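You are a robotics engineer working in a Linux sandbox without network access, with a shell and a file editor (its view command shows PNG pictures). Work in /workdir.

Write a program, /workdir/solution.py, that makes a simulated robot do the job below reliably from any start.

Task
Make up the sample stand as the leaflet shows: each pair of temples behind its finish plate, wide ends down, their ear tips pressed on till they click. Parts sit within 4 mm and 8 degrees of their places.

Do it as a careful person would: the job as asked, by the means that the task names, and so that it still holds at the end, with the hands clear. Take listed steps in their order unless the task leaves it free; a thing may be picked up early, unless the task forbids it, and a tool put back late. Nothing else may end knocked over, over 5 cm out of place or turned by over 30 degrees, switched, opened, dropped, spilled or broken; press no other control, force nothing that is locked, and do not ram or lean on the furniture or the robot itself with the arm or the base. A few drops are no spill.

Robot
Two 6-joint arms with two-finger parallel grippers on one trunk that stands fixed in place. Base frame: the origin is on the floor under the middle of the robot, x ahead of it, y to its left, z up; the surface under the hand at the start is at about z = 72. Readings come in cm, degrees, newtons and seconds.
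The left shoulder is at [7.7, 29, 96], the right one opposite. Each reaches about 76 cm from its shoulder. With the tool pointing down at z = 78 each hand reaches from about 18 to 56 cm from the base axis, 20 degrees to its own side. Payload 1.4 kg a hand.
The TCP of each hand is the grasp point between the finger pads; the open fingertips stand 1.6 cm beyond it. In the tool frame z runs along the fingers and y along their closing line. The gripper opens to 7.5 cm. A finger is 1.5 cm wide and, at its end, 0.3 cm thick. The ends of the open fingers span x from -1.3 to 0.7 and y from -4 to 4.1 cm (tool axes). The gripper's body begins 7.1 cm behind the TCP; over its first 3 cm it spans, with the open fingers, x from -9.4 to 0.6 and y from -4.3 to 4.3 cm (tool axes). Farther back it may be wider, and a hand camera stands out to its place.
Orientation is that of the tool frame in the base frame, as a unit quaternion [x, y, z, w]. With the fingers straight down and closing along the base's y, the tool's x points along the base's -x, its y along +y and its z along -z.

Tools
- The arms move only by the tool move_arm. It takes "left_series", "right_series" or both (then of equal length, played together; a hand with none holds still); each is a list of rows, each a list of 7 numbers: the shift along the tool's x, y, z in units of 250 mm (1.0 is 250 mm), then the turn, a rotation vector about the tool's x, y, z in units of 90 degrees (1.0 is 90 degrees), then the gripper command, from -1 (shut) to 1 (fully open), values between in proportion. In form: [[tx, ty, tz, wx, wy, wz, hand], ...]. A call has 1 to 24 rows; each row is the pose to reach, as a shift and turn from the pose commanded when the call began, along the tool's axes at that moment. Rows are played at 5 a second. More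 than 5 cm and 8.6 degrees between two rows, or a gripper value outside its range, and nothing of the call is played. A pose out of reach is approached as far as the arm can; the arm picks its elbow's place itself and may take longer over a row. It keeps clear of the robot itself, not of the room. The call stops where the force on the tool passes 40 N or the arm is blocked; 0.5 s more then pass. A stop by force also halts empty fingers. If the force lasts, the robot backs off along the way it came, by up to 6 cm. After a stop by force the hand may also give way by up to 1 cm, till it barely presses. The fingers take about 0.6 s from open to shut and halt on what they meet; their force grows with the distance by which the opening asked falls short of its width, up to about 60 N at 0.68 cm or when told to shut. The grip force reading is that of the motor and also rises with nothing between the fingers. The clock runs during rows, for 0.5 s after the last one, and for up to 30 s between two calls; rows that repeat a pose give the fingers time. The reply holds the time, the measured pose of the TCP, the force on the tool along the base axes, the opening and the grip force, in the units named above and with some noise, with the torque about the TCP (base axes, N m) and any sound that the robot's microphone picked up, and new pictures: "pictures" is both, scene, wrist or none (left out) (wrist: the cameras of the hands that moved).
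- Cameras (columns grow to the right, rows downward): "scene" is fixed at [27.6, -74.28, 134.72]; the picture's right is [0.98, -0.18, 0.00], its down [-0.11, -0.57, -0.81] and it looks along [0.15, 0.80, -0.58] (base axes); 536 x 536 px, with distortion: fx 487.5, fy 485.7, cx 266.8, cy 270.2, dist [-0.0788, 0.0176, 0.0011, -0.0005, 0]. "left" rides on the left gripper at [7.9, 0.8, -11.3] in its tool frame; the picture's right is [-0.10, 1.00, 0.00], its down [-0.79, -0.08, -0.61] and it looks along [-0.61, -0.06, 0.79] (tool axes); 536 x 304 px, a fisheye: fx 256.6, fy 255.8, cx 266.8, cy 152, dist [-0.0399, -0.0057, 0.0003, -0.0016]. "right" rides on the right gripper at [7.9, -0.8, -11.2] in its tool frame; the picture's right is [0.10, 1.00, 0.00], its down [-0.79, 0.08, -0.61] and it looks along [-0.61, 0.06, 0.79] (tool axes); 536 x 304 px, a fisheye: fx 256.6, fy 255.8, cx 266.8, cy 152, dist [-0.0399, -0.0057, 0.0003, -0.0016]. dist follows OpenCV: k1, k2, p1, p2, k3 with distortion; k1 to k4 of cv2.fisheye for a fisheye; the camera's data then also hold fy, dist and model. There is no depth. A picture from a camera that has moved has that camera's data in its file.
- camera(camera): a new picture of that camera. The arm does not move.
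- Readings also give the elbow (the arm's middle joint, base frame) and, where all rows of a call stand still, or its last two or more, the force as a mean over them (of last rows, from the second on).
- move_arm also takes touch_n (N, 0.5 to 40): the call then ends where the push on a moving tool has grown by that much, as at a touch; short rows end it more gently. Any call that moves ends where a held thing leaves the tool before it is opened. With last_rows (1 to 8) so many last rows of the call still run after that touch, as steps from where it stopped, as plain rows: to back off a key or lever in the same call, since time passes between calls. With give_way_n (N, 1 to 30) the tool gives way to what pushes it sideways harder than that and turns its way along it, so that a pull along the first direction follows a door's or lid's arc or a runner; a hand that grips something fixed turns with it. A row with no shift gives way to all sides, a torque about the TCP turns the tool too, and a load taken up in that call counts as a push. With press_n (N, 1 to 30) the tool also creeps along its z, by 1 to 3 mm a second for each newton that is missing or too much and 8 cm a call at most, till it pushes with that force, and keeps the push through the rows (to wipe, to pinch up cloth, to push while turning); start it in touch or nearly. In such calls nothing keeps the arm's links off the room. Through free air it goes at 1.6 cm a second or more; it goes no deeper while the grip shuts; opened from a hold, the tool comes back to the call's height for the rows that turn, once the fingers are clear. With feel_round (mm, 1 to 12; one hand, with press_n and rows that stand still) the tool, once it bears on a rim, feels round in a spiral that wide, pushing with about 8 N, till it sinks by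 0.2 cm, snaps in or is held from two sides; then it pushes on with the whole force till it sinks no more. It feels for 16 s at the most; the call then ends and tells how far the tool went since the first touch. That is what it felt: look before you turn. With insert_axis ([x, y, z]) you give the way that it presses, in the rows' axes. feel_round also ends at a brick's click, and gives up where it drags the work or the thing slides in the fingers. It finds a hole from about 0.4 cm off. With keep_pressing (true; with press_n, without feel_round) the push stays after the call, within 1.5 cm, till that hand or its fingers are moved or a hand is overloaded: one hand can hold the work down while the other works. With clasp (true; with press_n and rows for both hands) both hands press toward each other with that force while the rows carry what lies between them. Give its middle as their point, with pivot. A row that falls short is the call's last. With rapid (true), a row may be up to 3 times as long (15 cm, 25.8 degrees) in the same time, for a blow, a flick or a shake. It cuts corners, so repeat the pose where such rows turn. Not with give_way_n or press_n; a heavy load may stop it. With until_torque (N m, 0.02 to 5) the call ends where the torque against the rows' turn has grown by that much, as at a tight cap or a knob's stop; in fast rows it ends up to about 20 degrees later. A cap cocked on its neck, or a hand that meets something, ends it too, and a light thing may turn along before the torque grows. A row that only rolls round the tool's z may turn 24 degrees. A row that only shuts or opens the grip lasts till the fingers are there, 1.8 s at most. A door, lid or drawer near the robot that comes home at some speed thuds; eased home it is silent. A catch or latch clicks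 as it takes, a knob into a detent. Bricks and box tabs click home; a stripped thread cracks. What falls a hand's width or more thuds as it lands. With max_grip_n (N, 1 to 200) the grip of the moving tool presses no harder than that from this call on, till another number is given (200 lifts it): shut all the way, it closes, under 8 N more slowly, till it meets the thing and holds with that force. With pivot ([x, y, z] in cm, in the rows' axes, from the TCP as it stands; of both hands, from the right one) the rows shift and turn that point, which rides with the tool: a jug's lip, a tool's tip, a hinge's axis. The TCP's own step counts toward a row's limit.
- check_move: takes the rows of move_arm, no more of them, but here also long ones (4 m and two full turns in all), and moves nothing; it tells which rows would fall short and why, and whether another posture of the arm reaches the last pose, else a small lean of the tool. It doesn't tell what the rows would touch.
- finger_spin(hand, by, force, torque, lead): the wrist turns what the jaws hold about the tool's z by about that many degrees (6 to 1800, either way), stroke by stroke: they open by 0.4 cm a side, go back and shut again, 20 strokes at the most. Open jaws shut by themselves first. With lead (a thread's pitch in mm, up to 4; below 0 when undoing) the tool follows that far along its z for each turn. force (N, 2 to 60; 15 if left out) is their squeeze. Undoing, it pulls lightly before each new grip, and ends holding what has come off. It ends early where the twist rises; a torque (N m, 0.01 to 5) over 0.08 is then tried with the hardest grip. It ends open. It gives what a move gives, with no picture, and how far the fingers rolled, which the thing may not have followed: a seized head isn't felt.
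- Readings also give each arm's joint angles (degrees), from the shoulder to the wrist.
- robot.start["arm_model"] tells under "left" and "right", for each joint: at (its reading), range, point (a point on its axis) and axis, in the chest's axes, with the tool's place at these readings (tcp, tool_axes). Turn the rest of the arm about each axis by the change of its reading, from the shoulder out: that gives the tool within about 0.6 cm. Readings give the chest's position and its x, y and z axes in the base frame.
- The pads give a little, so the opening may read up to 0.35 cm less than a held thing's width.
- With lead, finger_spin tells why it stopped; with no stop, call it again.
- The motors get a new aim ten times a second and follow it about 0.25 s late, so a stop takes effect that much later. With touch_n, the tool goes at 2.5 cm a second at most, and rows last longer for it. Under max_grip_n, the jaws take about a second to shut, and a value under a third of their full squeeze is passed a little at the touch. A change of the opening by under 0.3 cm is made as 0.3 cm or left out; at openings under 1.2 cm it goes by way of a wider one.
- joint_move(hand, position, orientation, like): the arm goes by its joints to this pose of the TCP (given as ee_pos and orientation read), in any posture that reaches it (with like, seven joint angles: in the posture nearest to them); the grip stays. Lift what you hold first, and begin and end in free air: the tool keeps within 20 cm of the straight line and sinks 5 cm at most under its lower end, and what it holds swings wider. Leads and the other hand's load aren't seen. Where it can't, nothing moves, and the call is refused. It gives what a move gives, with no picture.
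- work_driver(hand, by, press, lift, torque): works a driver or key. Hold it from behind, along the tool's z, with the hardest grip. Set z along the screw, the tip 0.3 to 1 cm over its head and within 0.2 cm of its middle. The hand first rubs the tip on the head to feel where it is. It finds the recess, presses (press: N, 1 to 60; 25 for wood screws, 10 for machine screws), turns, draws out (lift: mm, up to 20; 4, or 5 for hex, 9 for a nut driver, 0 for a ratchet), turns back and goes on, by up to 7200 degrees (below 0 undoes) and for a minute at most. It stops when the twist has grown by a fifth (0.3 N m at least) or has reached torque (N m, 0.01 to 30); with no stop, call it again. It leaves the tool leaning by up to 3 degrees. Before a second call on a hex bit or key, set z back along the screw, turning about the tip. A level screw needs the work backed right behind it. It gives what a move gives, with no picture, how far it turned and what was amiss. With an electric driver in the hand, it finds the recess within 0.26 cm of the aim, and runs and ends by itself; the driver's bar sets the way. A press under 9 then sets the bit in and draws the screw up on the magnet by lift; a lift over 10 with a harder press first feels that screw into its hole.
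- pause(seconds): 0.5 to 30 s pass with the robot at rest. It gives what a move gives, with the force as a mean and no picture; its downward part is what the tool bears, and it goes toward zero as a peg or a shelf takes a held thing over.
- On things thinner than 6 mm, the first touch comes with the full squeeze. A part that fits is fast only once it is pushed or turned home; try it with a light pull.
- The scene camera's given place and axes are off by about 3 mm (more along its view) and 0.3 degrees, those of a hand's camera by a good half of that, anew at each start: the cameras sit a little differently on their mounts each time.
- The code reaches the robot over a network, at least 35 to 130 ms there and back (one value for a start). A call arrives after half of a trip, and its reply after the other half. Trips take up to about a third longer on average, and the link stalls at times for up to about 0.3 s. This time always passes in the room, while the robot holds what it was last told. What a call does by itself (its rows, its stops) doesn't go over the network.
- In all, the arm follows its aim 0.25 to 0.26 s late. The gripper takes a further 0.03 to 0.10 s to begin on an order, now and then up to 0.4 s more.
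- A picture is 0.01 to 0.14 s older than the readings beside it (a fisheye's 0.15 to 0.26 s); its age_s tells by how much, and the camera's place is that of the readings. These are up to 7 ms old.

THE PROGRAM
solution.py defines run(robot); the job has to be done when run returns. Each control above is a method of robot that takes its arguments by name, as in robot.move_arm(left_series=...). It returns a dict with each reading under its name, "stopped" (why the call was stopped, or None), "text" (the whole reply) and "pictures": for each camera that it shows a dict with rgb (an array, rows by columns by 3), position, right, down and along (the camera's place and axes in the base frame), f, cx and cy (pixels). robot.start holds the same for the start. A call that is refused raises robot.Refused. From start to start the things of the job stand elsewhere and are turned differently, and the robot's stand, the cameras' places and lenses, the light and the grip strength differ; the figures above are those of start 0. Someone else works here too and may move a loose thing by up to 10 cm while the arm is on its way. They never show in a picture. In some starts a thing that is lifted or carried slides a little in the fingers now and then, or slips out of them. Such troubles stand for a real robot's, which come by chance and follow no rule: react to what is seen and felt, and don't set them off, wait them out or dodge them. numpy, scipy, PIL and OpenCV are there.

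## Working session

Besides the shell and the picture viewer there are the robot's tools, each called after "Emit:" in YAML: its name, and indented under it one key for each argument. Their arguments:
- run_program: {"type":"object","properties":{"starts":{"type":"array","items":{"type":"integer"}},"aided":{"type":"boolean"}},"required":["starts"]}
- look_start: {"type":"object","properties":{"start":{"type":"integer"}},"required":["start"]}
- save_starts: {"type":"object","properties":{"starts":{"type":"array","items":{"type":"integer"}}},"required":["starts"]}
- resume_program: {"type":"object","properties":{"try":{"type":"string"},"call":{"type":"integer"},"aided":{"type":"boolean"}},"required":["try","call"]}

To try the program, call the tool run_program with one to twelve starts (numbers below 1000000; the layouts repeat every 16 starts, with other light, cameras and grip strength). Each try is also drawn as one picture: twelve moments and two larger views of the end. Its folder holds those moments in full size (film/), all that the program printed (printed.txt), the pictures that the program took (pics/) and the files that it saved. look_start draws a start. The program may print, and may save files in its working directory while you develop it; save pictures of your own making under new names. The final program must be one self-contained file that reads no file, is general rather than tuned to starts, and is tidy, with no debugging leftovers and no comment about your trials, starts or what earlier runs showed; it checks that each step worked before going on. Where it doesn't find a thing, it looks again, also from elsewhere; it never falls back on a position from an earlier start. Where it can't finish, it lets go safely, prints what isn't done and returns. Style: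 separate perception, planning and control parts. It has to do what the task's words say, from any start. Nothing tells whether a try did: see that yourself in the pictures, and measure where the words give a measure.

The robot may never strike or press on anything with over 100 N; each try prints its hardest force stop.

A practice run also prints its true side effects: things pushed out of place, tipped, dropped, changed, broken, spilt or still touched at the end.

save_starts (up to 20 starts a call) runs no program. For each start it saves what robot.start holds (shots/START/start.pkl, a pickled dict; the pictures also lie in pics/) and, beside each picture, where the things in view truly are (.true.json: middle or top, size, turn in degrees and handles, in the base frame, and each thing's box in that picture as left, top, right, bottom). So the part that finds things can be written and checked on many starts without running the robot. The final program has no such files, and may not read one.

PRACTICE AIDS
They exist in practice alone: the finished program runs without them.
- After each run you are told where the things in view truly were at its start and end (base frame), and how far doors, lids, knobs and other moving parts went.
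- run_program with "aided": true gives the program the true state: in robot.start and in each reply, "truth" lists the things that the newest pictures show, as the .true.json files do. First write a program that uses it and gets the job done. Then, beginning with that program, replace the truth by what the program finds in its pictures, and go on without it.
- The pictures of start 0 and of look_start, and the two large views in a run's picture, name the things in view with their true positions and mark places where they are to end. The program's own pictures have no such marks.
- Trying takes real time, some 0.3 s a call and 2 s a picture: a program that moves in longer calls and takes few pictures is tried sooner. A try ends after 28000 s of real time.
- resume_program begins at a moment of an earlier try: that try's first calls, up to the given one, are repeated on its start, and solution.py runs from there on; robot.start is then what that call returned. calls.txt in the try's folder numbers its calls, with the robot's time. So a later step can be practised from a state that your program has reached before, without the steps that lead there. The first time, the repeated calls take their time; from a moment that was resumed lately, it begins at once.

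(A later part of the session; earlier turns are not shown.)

```bash
cd /workdir && cat src/20_vision.py src/26_search.py
```

```text
# ======================================================================================
# Perception: pictures, shapes and their edges
# ======================================================================================

CAMERA_MOUNT = {"left": pose((7.90, 0.77, -11.24), turn((-28.46, -31.38, 91.79))),
                "right": pose((7.90, -0.77, -11.22), turn((-30.58, -27.73, 81.12)))}
OPPONENTS = np.array([[1 / 3, 1, 0], [1 / 3, -1, -1], [1 / 3, 0, 1]], np.float32)


class Picture:
    """A picture with its lens. Colours are given as logarithms: brightness, redness and blueness."""

    def __init__(self, name, data):
        self.name = name
        self.rgb = np.asarray(data["rgb"])
        u, _, v = np.linalg.svd(np.column_stack([data["right"], data["down"], data["along"]]))
        self.stated_pose = pose(data["position"], u @ v)
        self.focal = np.array([data["f"], data["fy"]])
        self.centre = np.array([data["cx"], data["cy"]])
        self.distortion = np.array(data["dist"])
        self.fisheye = data["model"] == "fisheye"
        self.smooth = cv2.GaussianBlur(self.rgb.astype(np.float32), (0, 0), 0.55)
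        self.grey = np.array([4.6, 0, 0])

    def project(self, points):
        """Pixels of points given in the camera's frame."""
        k = self.distortion
        if self.fisheye:
            radius = np.hypot(points[..., 0], points[..., 1]) + 1e-9
            angle = np.minimum(np.arctan2(radius, points[..., 2]), 1.4)
            plane = points[..., :2] * (angle * np.polyval([*k[::-1], 1], angle ** 2) / radius)[..., None]
        else:
            x, y = np.moveaxis(np.clip(points[..., :2] / np.maximum(points[..., 2:], 1e-3), -2, 2), -1, 0)
            r2 = x * x + y * y
            gain = 1 + r2 * (k[0] + r2 * (k[1] + r2 * k[4]))
            plane = np.stack([x * gain + 2 * k[2] * x * y + k[3] * (r2 + 2 * x * x),
                              y * gain + 2 * k[3] * x * y + k[2] * (r2 + 2 * y * y)], -1)
        return plane * self.focal + self.centre

    def inside(self, pixels, margin=3):
        size = np.array(self.rgb.shape[1::-1])
        within = ((pixels >= margin) & (pixels <= size - 1 - margin)).all(-1)
        if self.fisheye:
            within &= np.linalg.norm(pixels - self.centre, axis=-1) < 1.01 * self.focal[0] - margin
        return within

    def rgb_at(self, pixels):
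        flat = np.ascontiguousarray(pixels, np.float32).reshape(len(pixels), -1, 2)
        values = cv2.remap(self.smooth, flat, None, cv2.INTER_LINEAR, borderMode=cv2.BORDER_REPLICATE)
        return values.reshape(*pixels.shape[:-1], 3)

    def colours_of(self, rgb):
        """Colours relative to the table's grey."""
        colours = np.log(rgb + 18) @ OPPONENTS
        colours[..., 0] = np.log(rgb @ OPPONENTS[:, 0] + 18)
        return colours - self.grey.astype(np.float32)

    def at(self, pixels):
        return self.colours_of(self.rgb_at(pixels))


CREASE, OUTLINE, SHAFT, END = range(4)
EDGE = np.dtype([("point", float, 3), ("along", float, 3), ("outward", float, 3), ("half", float), ("kind", int)])


def edges_of(point, along, outward, half, kind):
    edges = np.zeros(len(point), EDGE)
    edges["point"], edges["along"], edges["outward"] = point, along, outward
    edges["half"], edges["kind"] = half, kind
    return edges


class Solid:
    """A convex piece, for hiding and for clearance."""

    def __init__(self, points):
        hull = ConvexHull(points)
        self.points = hull.points[hull.vertices]
        self.planes = np.unique(hull.equations.round(5), axis=0)
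        self.filling = np.array([(a + b) / 2 for a, b in itertools.combinations_with_replacement(self.points, 2)])

    def distance(self, points):
        """Never more than the true distance; below zero inside."""
        return (points @ self.planes[:, :3].T + self.planes[:, 3]).max(-1)

    def hides(self, eye, points, margin):
        start = self.planes[:, :3] @ eye + self.planes[:, 3] - margin
        slope = (points - eye) @ self.planes[:, :3].T
        crossing = -start / np.where(np.abs(slope) < 1e-9, 1e-9, slope)
        enters = np.where(slope < 0, crossing, 0).max(1)
        leaves = np.where(slope >= 0, crossing, 1).min(1)
        return np.maximum(enters, 0) < np.minimum(leaves, 1)


class Prism:
    """A y-z outline (counter-clockwise) drawn along x. Its pieces are the corners of each convex part."""

    def __init__(self, outline, length, pieces=None, spacing=0.35, padding=0):
        ring = np.array([(0, y, z) for y, z in outline], float)
        normals = unit(np.cross(np.roll(ring, -1, 0) - ring, X))
        half = X * length / 2
        self.solids = [Solid(np.vstack([ring[piece] - half, ring[piece] + half])) for piece in pieces or [slice(None)]]
        lines, surface = [], []
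        for i, (a, b) in enumerate(zip(ring, np.roll(ring, -1, 0))):
            lines += [(a - half, a + half, normals[i - 1], normals[i]),
                      (a - half, b - half, -X, normals[i]), (a + half, b + half, X, normals[i])]
            rows, columns = (2 + int(span / (2.5 * spacing)) for span in (np.linalg.norm(b - a), length))
            if normals[i, 2] > -0.5:
                surface += [np.linspace(p - half, p + half, columns) for p in np.linspace(a, b, rows)]
        self.spheres = np.pad(np.vstack(surface), ((0, 0), (0, 1)), constant_values=padding)
        rows = []
        for a, b, first, second in lines:
            count = max(1, int(np.linalg.norm(b - a) / spacing))
            rows += [(a + (b - a) * (k + 0.5) / count, unit(b - a), first, second) for k in range(count)]
        self.samples = np.array(rows)

    def edges(self, eye):
        point, along, first, second = np.moveaxis(self.samples, 1, 0)
        sight = unit(eye - point)
        facing = np.column_stack([(sight * first).sum(1), (sight * second).sum(1)])
        kind = np.where(facing.min(1) > 0, CREASE, OUTLINE)
        return edges_of(point, along, first + second, 0, kind)[facing.max(1) > 0]


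def block(length, depth, height, foot=0.0, spacing=0.35):
    back = depth / 2
    return Prism([(-back, foot), (back, foot), (back, height), (-back, height)], length, spacing=spacing)


class Rod:
    """A slim part along z, given by rows of height, half width and half thickness."""

    def __init__(self, sections, squareness):
        self.sections = np.array(sections, float)
        angle = np.radians(np.arange(0, 360, 15))
        ring = np.column_stack([np.cos(angle), np.sin(angle)])
        self.ring = np.sign(ring) * np.abs(ring) ** (2 / squareness)
        self.points = np.array([(a * x, b * y, z) for z, a, b in sections for x, y in self.ring])
        self.solids = [Solid(corners(self.points.min(0), self.points.max(0)))]
        z, half = self.sections.T[:2]
        heights = np.linspace(0.2, z[-1] - 0.3, int(z[-1] / 0.5))
        self.spheres = np.column_stack([heights[:, None] * Z, np.interp(heights, z, half)])

    def edges(self, eye):
        z, a, b = self.sections.T
        heights = np.arange(0.3, z[-1] - 0.45, 0.25)
        across = unit(np.cross(Z, eye))
        radii = np.column_stack([np.interp(heights, z, a), np.interp(heights, z, b)])
        half = ((radii * across[:2]) @ self.ring.T).max(1)
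        found = [edges_of(heights[:, None] * Z, Z, across, half, SHAFT)]
        for height, way, width in ((0, -Z, half[0]), (z[-1], Z, half[-1])):
            outward = unit(np.cross(np.cross(height * Z - eye, way), height * Z - eye))
            point = self.points[np.argmax(self.points @ outward)]
            found.append(edges_of([point - (point @ across) * across], across, outward, width, END))
        return np.concatenate(found)


class OpenFingers:
    """The outline of the fully open fingers, as their own camera sees it."""

    solids = []

    def __init__(self):
        inner = [(-0.55, 3.72, 1.6), (-5.3, 4.12, -3)]
        outer = [(0.6, 4.02, 1.6), (0.6, 4.2, 0.3), (0.6, 4.5, -0.9), (0.6, 5.31, -3)]
        found = []
        for side, (line, way) in itertools.product((1, -1), ((inner, -1), (outer, 1))):
            line = np.array(line) * (1, side, 1)
            for a, b in zip(line, line[1:]):
                points = np.linspace(a, b, int(np.linalg.norm(b - a) / 0.25))[1:]
                found.append(edges_of(points, unit(b - a), way * side * Y, 0, OUTLINE))
        self.outline = np.concatenate(found)

    def edges(self, eye):
        return self.outline


# Shades of each colour: brightness, redness and blueness against the table's grey, then the spread of each.
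# Metal also mirrors the stand, and pales in glare.
COLOURS = {
    "grey": [(0.3, 0, 0, 0.6, 0.07, 0.07)],
    "white": [(0.75, 0.02, 0, 0.22, 0.07, 0.07)],
    "tan": [(0.1, 0.14, -0.19, 0.6, 0.06, 0.08)],
    "gold": [(0.1, 0.23, -0.66, 0.5, 0.08, 0.2), (0.9, 0.02, -0.4, 0.2, 0.07, 0.17)],
    "nickel": [(0.35, 0.03, -0.01, 0.5, 0.05, 0.05), (0.3, 0.1, -0.12, 0.15, 0.03, 0.03)],
    "copper": [(-0.05, 0.54, -0.32, 0.5, 0.15, 0.12), (0.75, 0.3, -0.28, 0.2, 0.12, 0.1)],
    "black": [(-0.95, 0.03, 0.05, 0.33, 0.08, 0.08)],
    "brown": [(-0.45, 0.43, -0.2, 0.42, 0.14, 0.13)],
    "blue": [(-0.1, -0.36, 0.6, 0.5, 0.15, 0.16)],
    "green": [(-0.4, -0.68, -0.37, 0.45, 0.22, 0.13)],
    "red": [(-0.15, 1.08, -0.02, 0.45, 0.2, 0.1)],
}


def likeness(colours, name):
    """From 0 to 1: how well colours fit the named one."""
    if name not in COLOURS:
        return np.ones(colours.shape[:-1])
    misfit = np.min([(((colours - shade[:3]) / shade[3:]) ** 2).sum(-1) for shade in COLOURS[name]], 0)
    return 1 / (1 + misfit ** 2 / 25)


PROFILE_STEP = 0.5
CANDIDATES = 4


def edge_candidates(picture, pixels, normals, half, kind, colour, reach):
    """Searches along each normal. Gives the shifts (pixels) of the likeliest edges and their worth."""
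    pad = 14
    shifts = np.arange(-np.ceil(reach.max()) - pad, np.ceil(reach.max()) + pad + 0.1, PROFILE_STEP)
    tangents = normals[:, ::-1] * (1, -1)
    line = pixels[:, None] + shifts[:, None] * normals[:, None]

    def beside(distance):
        return picture.rgb_at(line + (distance * tangents)[:, None])

    def moved(values, distance):
        steps = np.round(np.broadcast_to(distance, len(values)) / PROFILE_STEP).astype(int)
        index = np.clip(np.arange(len(shifts)) + steps[:, None], 0, len(shifts) - 1)
        return values[np.arange(len(values))[:, None], index]

    smear = np.where(kind == END, 0.3 * half, 1.2)[:, None]
    rgb = (beside(-smear) + beside(0 * smear) + beside(smear)) / 3
    profile = picture.colours_of(rgb)
    change = moved(profile, -1) - moved(profile, 1)
    strength = np.linalg.norm(change, axis=2)
    slope = np.linalg.norm((moved(rgb, -1) - moved(rgb, 1)) @ OPPONENTS, axis=2)  # logarithms would shift edges to the dark
    alike = likeness(profile, colour)
    if (kind >= SHAFT).any():
        width = np.maximum(half, 1.2)
        rising, falling = -moved(change, -width), moved(change, width)
        closed = (unit(rising) * unit(falling)).sum(2)
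        flanks = np.stack([profile - picture.colours_of(beside(way * (half + 2.5)[:, None])) for way in (1, -1)])
        ridge = np.linalg.norm(flanks, axis=3).min(0)
        within, beyond = (sum(moved(ridge, way * d) for d in (1.5, 3, 4.5)) / 3 for way in (-1, 1))
        shaft = (kind == SHAFT)[:, None]
        ground = (moved(rgb, -half - 2) + moved(rgb, half + 2)) / 2
        cover = np.clip(np.tanh(0.85 * half), 0.45, 1)[:, None, None]  # blur mixes a thin shaft with its ground
        unmixed = likeness(picture.colours_of(np.maximum(ground + (rgb - ground) / cover, 0).astype(np.float32)), colour)
        trust = np.where(shaft, np.maximum(alike, unmixed) * np.clip(1.2 + closed, 0.2, 1),
                         moved(alike, -2.5) * np.clip(1.3 - 1.3 * beyond / (within + 1e-3), 0, 1))
        strength, slope = (np.where(shaft, np.sqrt(moved(one, -width) * moved(one, width)), one) for one in (strength, slope))
    else:
        trust = np.maximum(moved(alike, -2), moved(alike, -1.5))
        if colour == "grey":
            differs = np.where(change[..., 0] > 0, 1, 0.5) * (0.3 + 0.7 * moved(alike, 2))
        else:
            differs = np.where(moved(alike, 2.5) <= trust, 1, 0.4)
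        trust = trust * np.where((kind == OUTLINE)[:, None], differs, 0.7)
    before, after = moved(slope, -PROFILE_STEP), moved(slope, PROFILE_STEP)
    peak = (slope >= before) & (slope > after) & (np.abs(shifts) <= reach[:, None])
    worth = peak * trust * strength ** 2 / (strength ** 2 + 0.06 ** 2)
    exact = shifts + PROFILE_STEP * np.clip((before - after) / (2 * (before - 2 * slope + after) - 1e-9), -1, 1)
    best = np.argsort(-worth, axis=1)[:, :CANDIDATES]
    return np.take_along_axis(exact, best, 1), np.take_along_axis(worth, best, 1)


def best_shift(model, shifts, worth, noise, random):
    """Finds z, a priori standard normal, for which model @ z meets the most candidates.

    Gives z and the weight that each edge has in it.
    """
    def votes(z, blur):
        gaps = shifts - (z @ model.T)[..., None]
        return worth * np.exp(-0.5 * (gaps / blur) ** 2)

    def score(z, blur):
        return (votes(z, blur).max(-1) / noise ** 2).sum(-1) - 0.5 * (z ** 2).sum(-1)

    size = model.shape[1]
    spread = np.sqrt((model ** 2).sum(1).mean())
    blurs = np.geomspace(max(0.3 * spread, 1.2), 0.6, 7)
    starts = np.zeros((1, size))
    if spread > 1:
        trials = 1.3 * random.standard_normal((int(min(1500, 150 * spread)), size))
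        scores = np.concatenate([score(batch, blurs[0]) for batch in np.array_split(trials, 10)])
        starts = np.vstack([starts, trials[np.argsort(-scores)[:12]]])
    z = starts
    for blur in np.repeat(blurs, 2):
        vote = votes(z, blur)
        total = vote.sum(-1) + 1e-12
        weight = total / (total + 0.25) / noise ** 2 / max(1, blur) ** 2
        aim = (vote * shifts).sum(-1) / total
        normal = np.eye(size) + (model.T * weight[:, None]) @ model
        z = np.linalg.solve(normal, ((weight * aim) @ model)[..., None])[..., 0]
    best = np.argmax(score(z, 0.8))
    return z[best], weight[best], votes(z[best], 0.8).max(-1)


# ======================================================================================
# Perception: searching the table
# ======================================================================================

CELL = 0.35
TABLE_GRID = np.stack(np.meshgrid(np.arange(12, 100, CELL), np.arange(-48, 54, CELL), [TABLE], indexing="ij"), -1)[:, :, 0]


class TopView:
    """A picture laid out over the table, at any height."""

    def __init__(self, world, picture, sought):
        self.world, self.picture = world, picture
        clear = np.ones(picture.rgb.shape[:2], np.uint8)
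        back = inverse(world.cameras[picture.name].world)
        for owner, place, solids, _ in world.screens(picture.name):
            for solid in [] if owner is sought or owner in world.parts else solids:
                points = apply(back @ place, solid.filling)
                ahead = points[unit(points)[:, 2] > 0.3]
                if len(ahead):
                    cv2.fillConvexPoly(clear, cv2.convexHull(picture.project(ahead).astype(np.int32)), 0)
        self.clear = cv2.erode(clear, np.ones((3, 3)))

    def evidence(self, height, measure):
        """A measure of the colours seen at a height; not a number where they are hidden."""
        pixels = self.world.pixels(self.picture, TABLE_GRID + height * Z).astype(np.float32)
        shown = self.picture.inside(pixels) & (cv2.remap(self.clear, pixels, None, cv2.INTER_NEAREST) > 0)
        return np.where(shown, measure(self.picture.at(pixels)), np.nan).astype(np.float32)

    def colour(self, height, name):
        return self.evidence(height, lambda colours: likeness(colours, name))


def patch(length, depth, y=0):
    """Points that fill a rectangle."""
    return np.reshape(np.stack(np.meshgrid(np.arange(-length / 2, length / 2 + 0.01, CELL / 2),
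                                           y + np.arange(-depth / 2, depth / 2 + 0.01, CELL / 2)), -1), (-1, 2))


def border(length, depth, width):
    """Points around a rectangle."""
    points = patch(length + 2 * width, depth + 2 * width)
    return points[(np.abs(points) > (length / 2 + 0.2, depth / 2 + 0.2)).any(1)]


def stand_clues(view):
    """Clues are a map of evidence, points of the thing at which to take its mean, and a weight."""
    tan = np.minimum(view.colour(0.4, "tan"), view.colour(LOWER_TIER, "tan"))
    return [(np.nan_to_num(tan, nan=0.4), patch(*STAND_SIZE), 1), (np.nan_to_num(tan), border(*STAND_SIZE, 2), -1)]


def leaflet_clues(view):
    clues = []
    for height in (1.0, 7.0):
        white = np.nan_to_num(view.colour(height, "white"), nan=0.3)
        clues += [(white, patch(41, 1.2, 0.58 * height), 0.5), (white, patch(46, 1, 0.58 * height)[[0, 4, -5, -1]], -0.15)]
    return clues + [(np.nan_to_num(view.colour(0, "grey")) - np.nan_to_num(view.colour(0, "white")), patch(42, 1.5, -1.3), 0.4)]


def rack_clues(view, kind, parts):
    length, depth, height = kind.rack_size
    light = np.nan_to_num(view.evidence(height, lambda c: np.clip(c[..., 0], -0.1, 0.3) / 0.3 * likeness(c, "grey")))
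    clues = [(light, patch(length, depth), 0.4), (light, border(length, depth, 1.2), -0.4)]
    heights = np.linspace(height + 0.7, min(RACK_FLOOR + kind.length - 0.4, 8), 5)
    columns = []
    for name in set(kind.colours):
        column = np.mean([np.nan_to_num(view.colour(z, name)) for z in heights], 0)
        columns.append(cv2.dilate(column - cv2.blur(column, (9, 9)), np.ones((3, 3) if kind is TEMPLE else (1, 1))))
    footprint = patch(kind.width - 0.6, 0) if kind is PLATE else np.zeros((1, 2))
    if parts:
        clues.append((np.max(columns, 0), np.vstack([footprint + part.seat.local[:2, 3] for part in parts]),
                      1.5 * len(parts) / len(kind.holes)))
    return clues


def best_places(clues, headings, count):
    """The likeliest poses on the table."""
    best, heading_of = np.full(TABLE_GRID.shape[:2], -np.inf), np.zeros(TABLE_GRID.shape[:2])
    for angle in headings:
        score = 0
        for evidence, points, weight in clues:
            cells = np.round(points @ about(2, angle)[:2, :2].T / CELL).astype(int)
            reach = np.abs(cells).max(0)
            kernel = np.zeros(2 * reach + 1, np.float32)
            np.add.at(kernel, tuple((cells + reach).T), weight / len(cells))
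            score = score + cv2.filter2D(evidence, -1, kernel, borderType=cv2.BORDER_CONSTANT)
        heading_of[score > best] = angle
        best = np.maximum(best, score)
    places = []
    for _ in range(count):
        cell = np.unravel_index(np.argmax(best), best.shape)
        places.append(pose(TABLE_GRID[cell], about(2, heading_of[cell])))
        best[np.linalg.norm(TABLE_GRID - TABLE_GRID[cell], axis=2) < 1.8] = -np.inf
    return places


def candidates(world, picture, fixture):
    """Poses that a fixture may have, going by the colours in one picture."""
    view = TopView(world, picture, fixture)
    if fixture is world.leaflet:
        return best_places(leaflet_clues(view), range(-135, -44, 3), 2)
    clues = stand_clues(view) if fixture is world.stand else rack_clues(view, fixture.kind, world.contents(fixture))
    places = best_places(clues, range(-180, 0, 3), 1 if fixture is world.stand else 3)
    if fixture is world.stand and not fixture.known:
        return places + [place @ HALF_TURN for place in places]
    if fixture.known:
        return [place if place[:3, 0] @ fixture.world[:3, 0] > 0 else place @ HALF_TURN for place in places]
    return places


def colour_fit(world, picture, part):
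    """How well each of its kind's colours fits a part in its rack; None if it is hidden."""
    kind = part.kind
    heights = np.linspace(part.seat.depth + 0.35, min(part.seat.depth + 4, kind.length - 0.2), 12)
    spread = (-1.7, 0, 1.7) if kind is PLATE else (0,)
    points = apply(part.world, [(x, 0, z) for x in spread for z in heights])
    points = points[world.in_sight(picture, points, 0.12, [part, part.parent])]
    if len(points) < 4:
        return None
    colours = world.colours_at(picture, points)
    return {name: likeness(colours, name).mean() for name in kind.colours}


def name_colours(world, picture, rack):
    """Deals out the colours among the parts in a rack so that they fit best. Tells whether that left no doubt."""
    parts = world.contents(rack)
    names = [part.colour for part in parts]
    fits = [colour_fit(world, picture, part) or dict.fromkeys(names, 0.1) for part in parts]
    table = np.reshape([[fit[name] for name in names] for fit in fits], (len(parts), len(parts)))
    for part, index in zip(parts, linear_sum_assignment(table, maximize=True)[1]):
        part.colour = names[index]
    doubtful = [fit[part.colour] < max(0.35, *fit.values()) for part, fit in zip(parts, fits)]
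    return sum(doubtful) <= 1


def colour_agreement(world, picture, rack):
    """For each part in view in a rack, how well its colour fits."""
    fits = [(part, colour_fit(world, picture, part)) for part in world.contents(rack)]
    return [fit[part.colour] for part, fit in fits if fit]


def slot_darkness(world, picture):
    """How much darker the stand is at its plate slots than at the same places on the other tier."""
    shades = []
    for y, z in ((-ROW, LOWER_TIER), (ROW, UPPER_TIER)):
        points = apply(world.stand.world, [(x + step, y, z) for x in COLUMN.values() for step in (-0.7, 0, 0.7)])
        points = points[world.in_sight(picture, points, 0.03, [world.stand])]
        across = [world.colours_at(picture, points + step * world.stand.world[:3, 1])[:, 0] for step in np.arange(-0.6, 0.7, 0.15)]
        shades.append(np.mean(np.max(across, 0) - np.min(across, 0)) if len(points) else 0)
    return shades[0] - shades[1]


def fit_from(world, picture, fixture, place):
    """Takes a fixture to be seen at about this pose and fits it. Gives its support."""
    belief, camera = world.belief, world.cameras[picture.name]
    if not fixture.found:
        fixture.local, fixture.found = place, True
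        belief.forget(fixture, (8, 8, 0, 0, 0, 15))
    half = fixture.shape.solids[0].points[:, 0].max()
    ends = np.repeat([(-half, 0, 0), (half, 0, 0)], 2, 0)
    sight = unit(apply(place, ends[::2]) - camera.world[:3, 3])
    level = unit(np.cross(sight, Z))
    across = np.stack([level, np.cross(sight, level)], 1).reshape(4, 3)
    gaps = ((apply(place, ends) - apply(fixture.world, ends)) * across).sum(1)
    belief.observe(belief.sensitivity(fixture, camera, apply(fixture.world, ends), across), gaps, 0.3 + 0.07 * half)
    return world.fit(picture, [fixture], (30, 10, 3)).get(fixture)


def conviction(world, picture, fixture, support):
    """How well a fitted fixture agrees with the picture; from 1 on it counts as found."""
    if fixture is world.leaflet:
        return min(support.mean / 0.6, support.count / 55)
    if fixture is world.stand:
        shown = support.mean > 0.5 and support.count > 200
        return shown * (support.mean / 0.5 if fixture.known else slot_darkness(world, picture) / 0.15)
    if not fixture.known:
        name_colours(world, picture, fixture)
    colours = np.mean(colour_agreement(world, picture, fixture) or [0 if world.contents(fixture) else 0.7])
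    return (support.count > 100 and colours >= 0.6) * support.mean * colours / 0.33


def locate(world, picture, fixture):
    """Searches a picture for a fixture. Tells whether it was found."""
    belief = world.belief
    before = best = belief.snapshot()
    bar = 1
    for place in candidates(world, picture, fixture):
        support = fit_from(world, picture, fixture, place)
        score = conviction(world, picture, fixture, support) if support else 0
        if score > bar:
            best, bar = belief.snapshot(), score
        belief.restore(before)
    belief.restore(best)
    return bar > 1
```

View /workdir/start0/pics/000_scene.png

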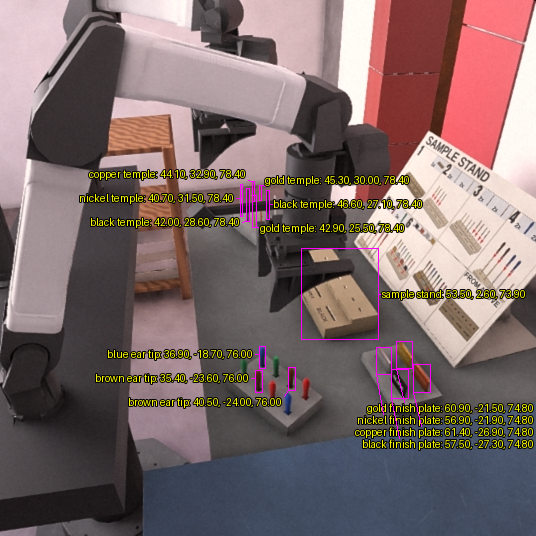

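```bash
cd /workdir && cat sh.sh fin.py; ls runs/027_start64 | head -20; python fin.py 027_start64; cat dev/layouts.py | head -30; ls dev
```

```text
#!/bin/bash
# sh.sh RUN PATTERN AFTER [BEFORE]: compact dev.txt
grep -m1 -B${4:-0} -A$3 "$2" runs/$1*/dev.txt | cut -c1-220 | sed -E 's/ (sta|tem|ear|pla) [0-9]+,[0-9]+\/[0-9]+//g; s/\| mv \[[^]]*\]//'
"""final truth offsets in stand frame: python fin.py RUN"""
import glob,sys,pickle,numpy as np
np.set_printoptions(precision=1,suppress=True,linewidth=200)
COL=dict(gold=-10.8,nickel=-3.6,copper=3.6,black=10.8,brown=-10.8,blue=-3.6,green=3.6,red=10.8)
for d in sorted(glob.glob('runs/%s*'%sys.argv[1])):
    last={};S=None
    with open(d+'/log.pkl','rb') as f:
        while True:
            try: e=pickle.load(f)
            except Exception: break
            T=e.get('r',{}).get('truth') if isinstance(e.get('r'),dict) else None
            if not T: continue
            s=[t for t in T if t['name']=='sample stand']
            if s: S=s[0]
            if not S: continue
            a=np.radians(S['yaw']);R=np.array([[np.cos(a),-np.sin(a),0],[np.sin(a),np.cos(a),0],[0,0,1]])
            for t in T:
                c=t['name'].split()[0]
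                if c not in COL: continue
                p=(np.array(t['centre'])-S['centre'])@R
                if abs(p[0]-COL[c])<2.6 and abs(p[1])<4 and p[2]<11:
                    x=COL[c]+(0 if 'plate' in t['name'] else 1.6*np.sign(p[0]-COL[c]))
                    last[t['name'].split()[-1],round(x,1)]=(10*(p-(x,-2.6 if 'plate' in t['name'] else 2.6,dict(plate=1.7,temple=5.3,tip=10.5)[t['name'].split()[-1]])),t['tilt'])
    print(d)
    for k in('temple','tip','plate'):
        print('  %6s'%k,' '.join('%3.0f,%2.0f,%1.0f/%d'%(*v[0],v[1]) for kk,v in sorted(last.items()) if kk[0]==k))
calls.txt
dev.txt
film
film.png
log.pkl
o0009.jpg
o0011.jpg
o0013.jpg
o0015.jpg
o0017.jpg
o0020.jpg
o0023.jpg
o0026.jpg
o0028.jpg
o0031.jpg
o0035.jpg
o0036.jpg
o0038.jpg
o0039.jpg
o0044.jpg
runs/027_start64
  temple  -0, 2,-0/3   0, 2,-0/3   0, 1,-0/0  -1, 2,-0/3  -0, 2,-0/3  -0, 3,-0/3  -0, 2,-0/3  -0, 2,-0/3
     tip  -1, 5,0/3   0, 5,0/3   0, 2,0/0
   plate   0, 0,-0/0  -0, 0,-0/0  -0,-0,-0/0   0, 0,-0/0
LAYOUTS=[{'stand': (53.5, 2.6, -85.0), 'temple': (44.19, 27.78, -67.0), 'tip': (37.94, -23.8, -56.0), 'plate': (59.17, -24.4, -84.0)}, {'stand': (48.6, 8.2, -96.0), 'temple': (45.18, 32.15, -77.0), 'tip': (34.58, -14.51, -97.0), 'plate': (53.85, -16.47, -56.0)}, {'stand': (47.5, 1.9, -78.0), 'temple': (49.31, 26.84, -85.0), 'tip': (45.3, -22.41, -82.0), 'plate': (58.6, -23.4, -109.0)}, {'stand': (52.1, 5.8, -90.0), 'temple': (49.48, 31.65, -85.0), 'tip': (40.75, -19.09, -98.0), 'plate': (53.83, -18.8, -114.0)}, {'stand': (52.0, -3.5, -103.0), 'temple': (47.23, 21.5, -121.0), 'tip': (43.49, -29.15, -113.0), 'plate': (62.2, -28.32, -84.0)}, {'stand': (64.0, 3.4, -85.0), 'temple': (48.96, 20.24, -75.0), 'tip': (44.35, -18.66, -98.0), 'plate': (66.25, -22.05, -115.0)}, {'stand': (41.4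, 1.5, 163.0), 'temple': (49.1, 24.3, -94.0), 'tip': (37.58, -17.27, -78.0), 'plate': (51.1, -18.5, -90.0)}, {'stand': (61.1, 1.8, -89.0), 'temple': (41.81, 26.77, -93.0), 'tip': (49.46, -12.74, -95.0), 'plate': (62.15, -23.4, -73.0)}, {'stand': (63.2, -2.8, -85.0), 'temple': (49.7, 21.1, -86.0), 'tip': (47.91, -17.8, -67.0), 'plate': (65.85, -29.55, -71.0)}, {'stand': (51.6, 12.2, 52.0), 'temple': (57.53, 36.65, -104.0), 'tip': (46.49, -12.51, -103.0), 'plate': (63.15, -12.7, -77.0)}, {'stand': (48.1, 7.1, -47.0), 'temple': (49.14, 33.1, -106.0), 'tip': (40.16, -17.87, -118.0), 'plate': (56.15, -16.5, -88.0)}, {'stand': (43.9, -3.6, -83.0), 'temple': (38.25, 23.06, -101.0), 'tip': (28.29, -18.79, -61.0), 'plate': (46.0, -29.25, -92.0)}, {'stand': (53.0, 3.5, -85.0), 'temple': (39.84, 25.32, -96.0), 'tip': (46.18, -23.38, -86.0), 'plate': (59.3, -23.4, -90.0)}, {'stand': (54.7, 11.6, -107.0), 'temple': (54.0, 35.45, -91.0), 'tip': (49.31, -14.97, -97.0), 'plate': (61.55, -12.43, -98.0)}, {'stand': (50.3, 2.8, -82.0), 'temple': (56.48, 27.4, -116.0), 'tip': (45.12, -24.12, -99.0), 'plate': (56.2, -25.4, -90.0)}, {'stand': (63.7, 2.1, -93.0), 'temple': (53.44, 27.34, -83.0), 'tip': (44.16, -20.6, -95.0), 'plate': (60.2, -22.28, -102.0)}]
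base.py
dbg.py
e1.py
e10.py
e11.py
e12.py
e2.py
e3.py
e4.py
e5.py
e6.py
e7.py
e8.py
e9.py
hand0.py
kin.py
layouts.py
mode.py
ovs.pkl
r0
r1
rec_027_start64.pkl
rec_027_start65.pkl
src_022
src_026
src_027
src_vis
```

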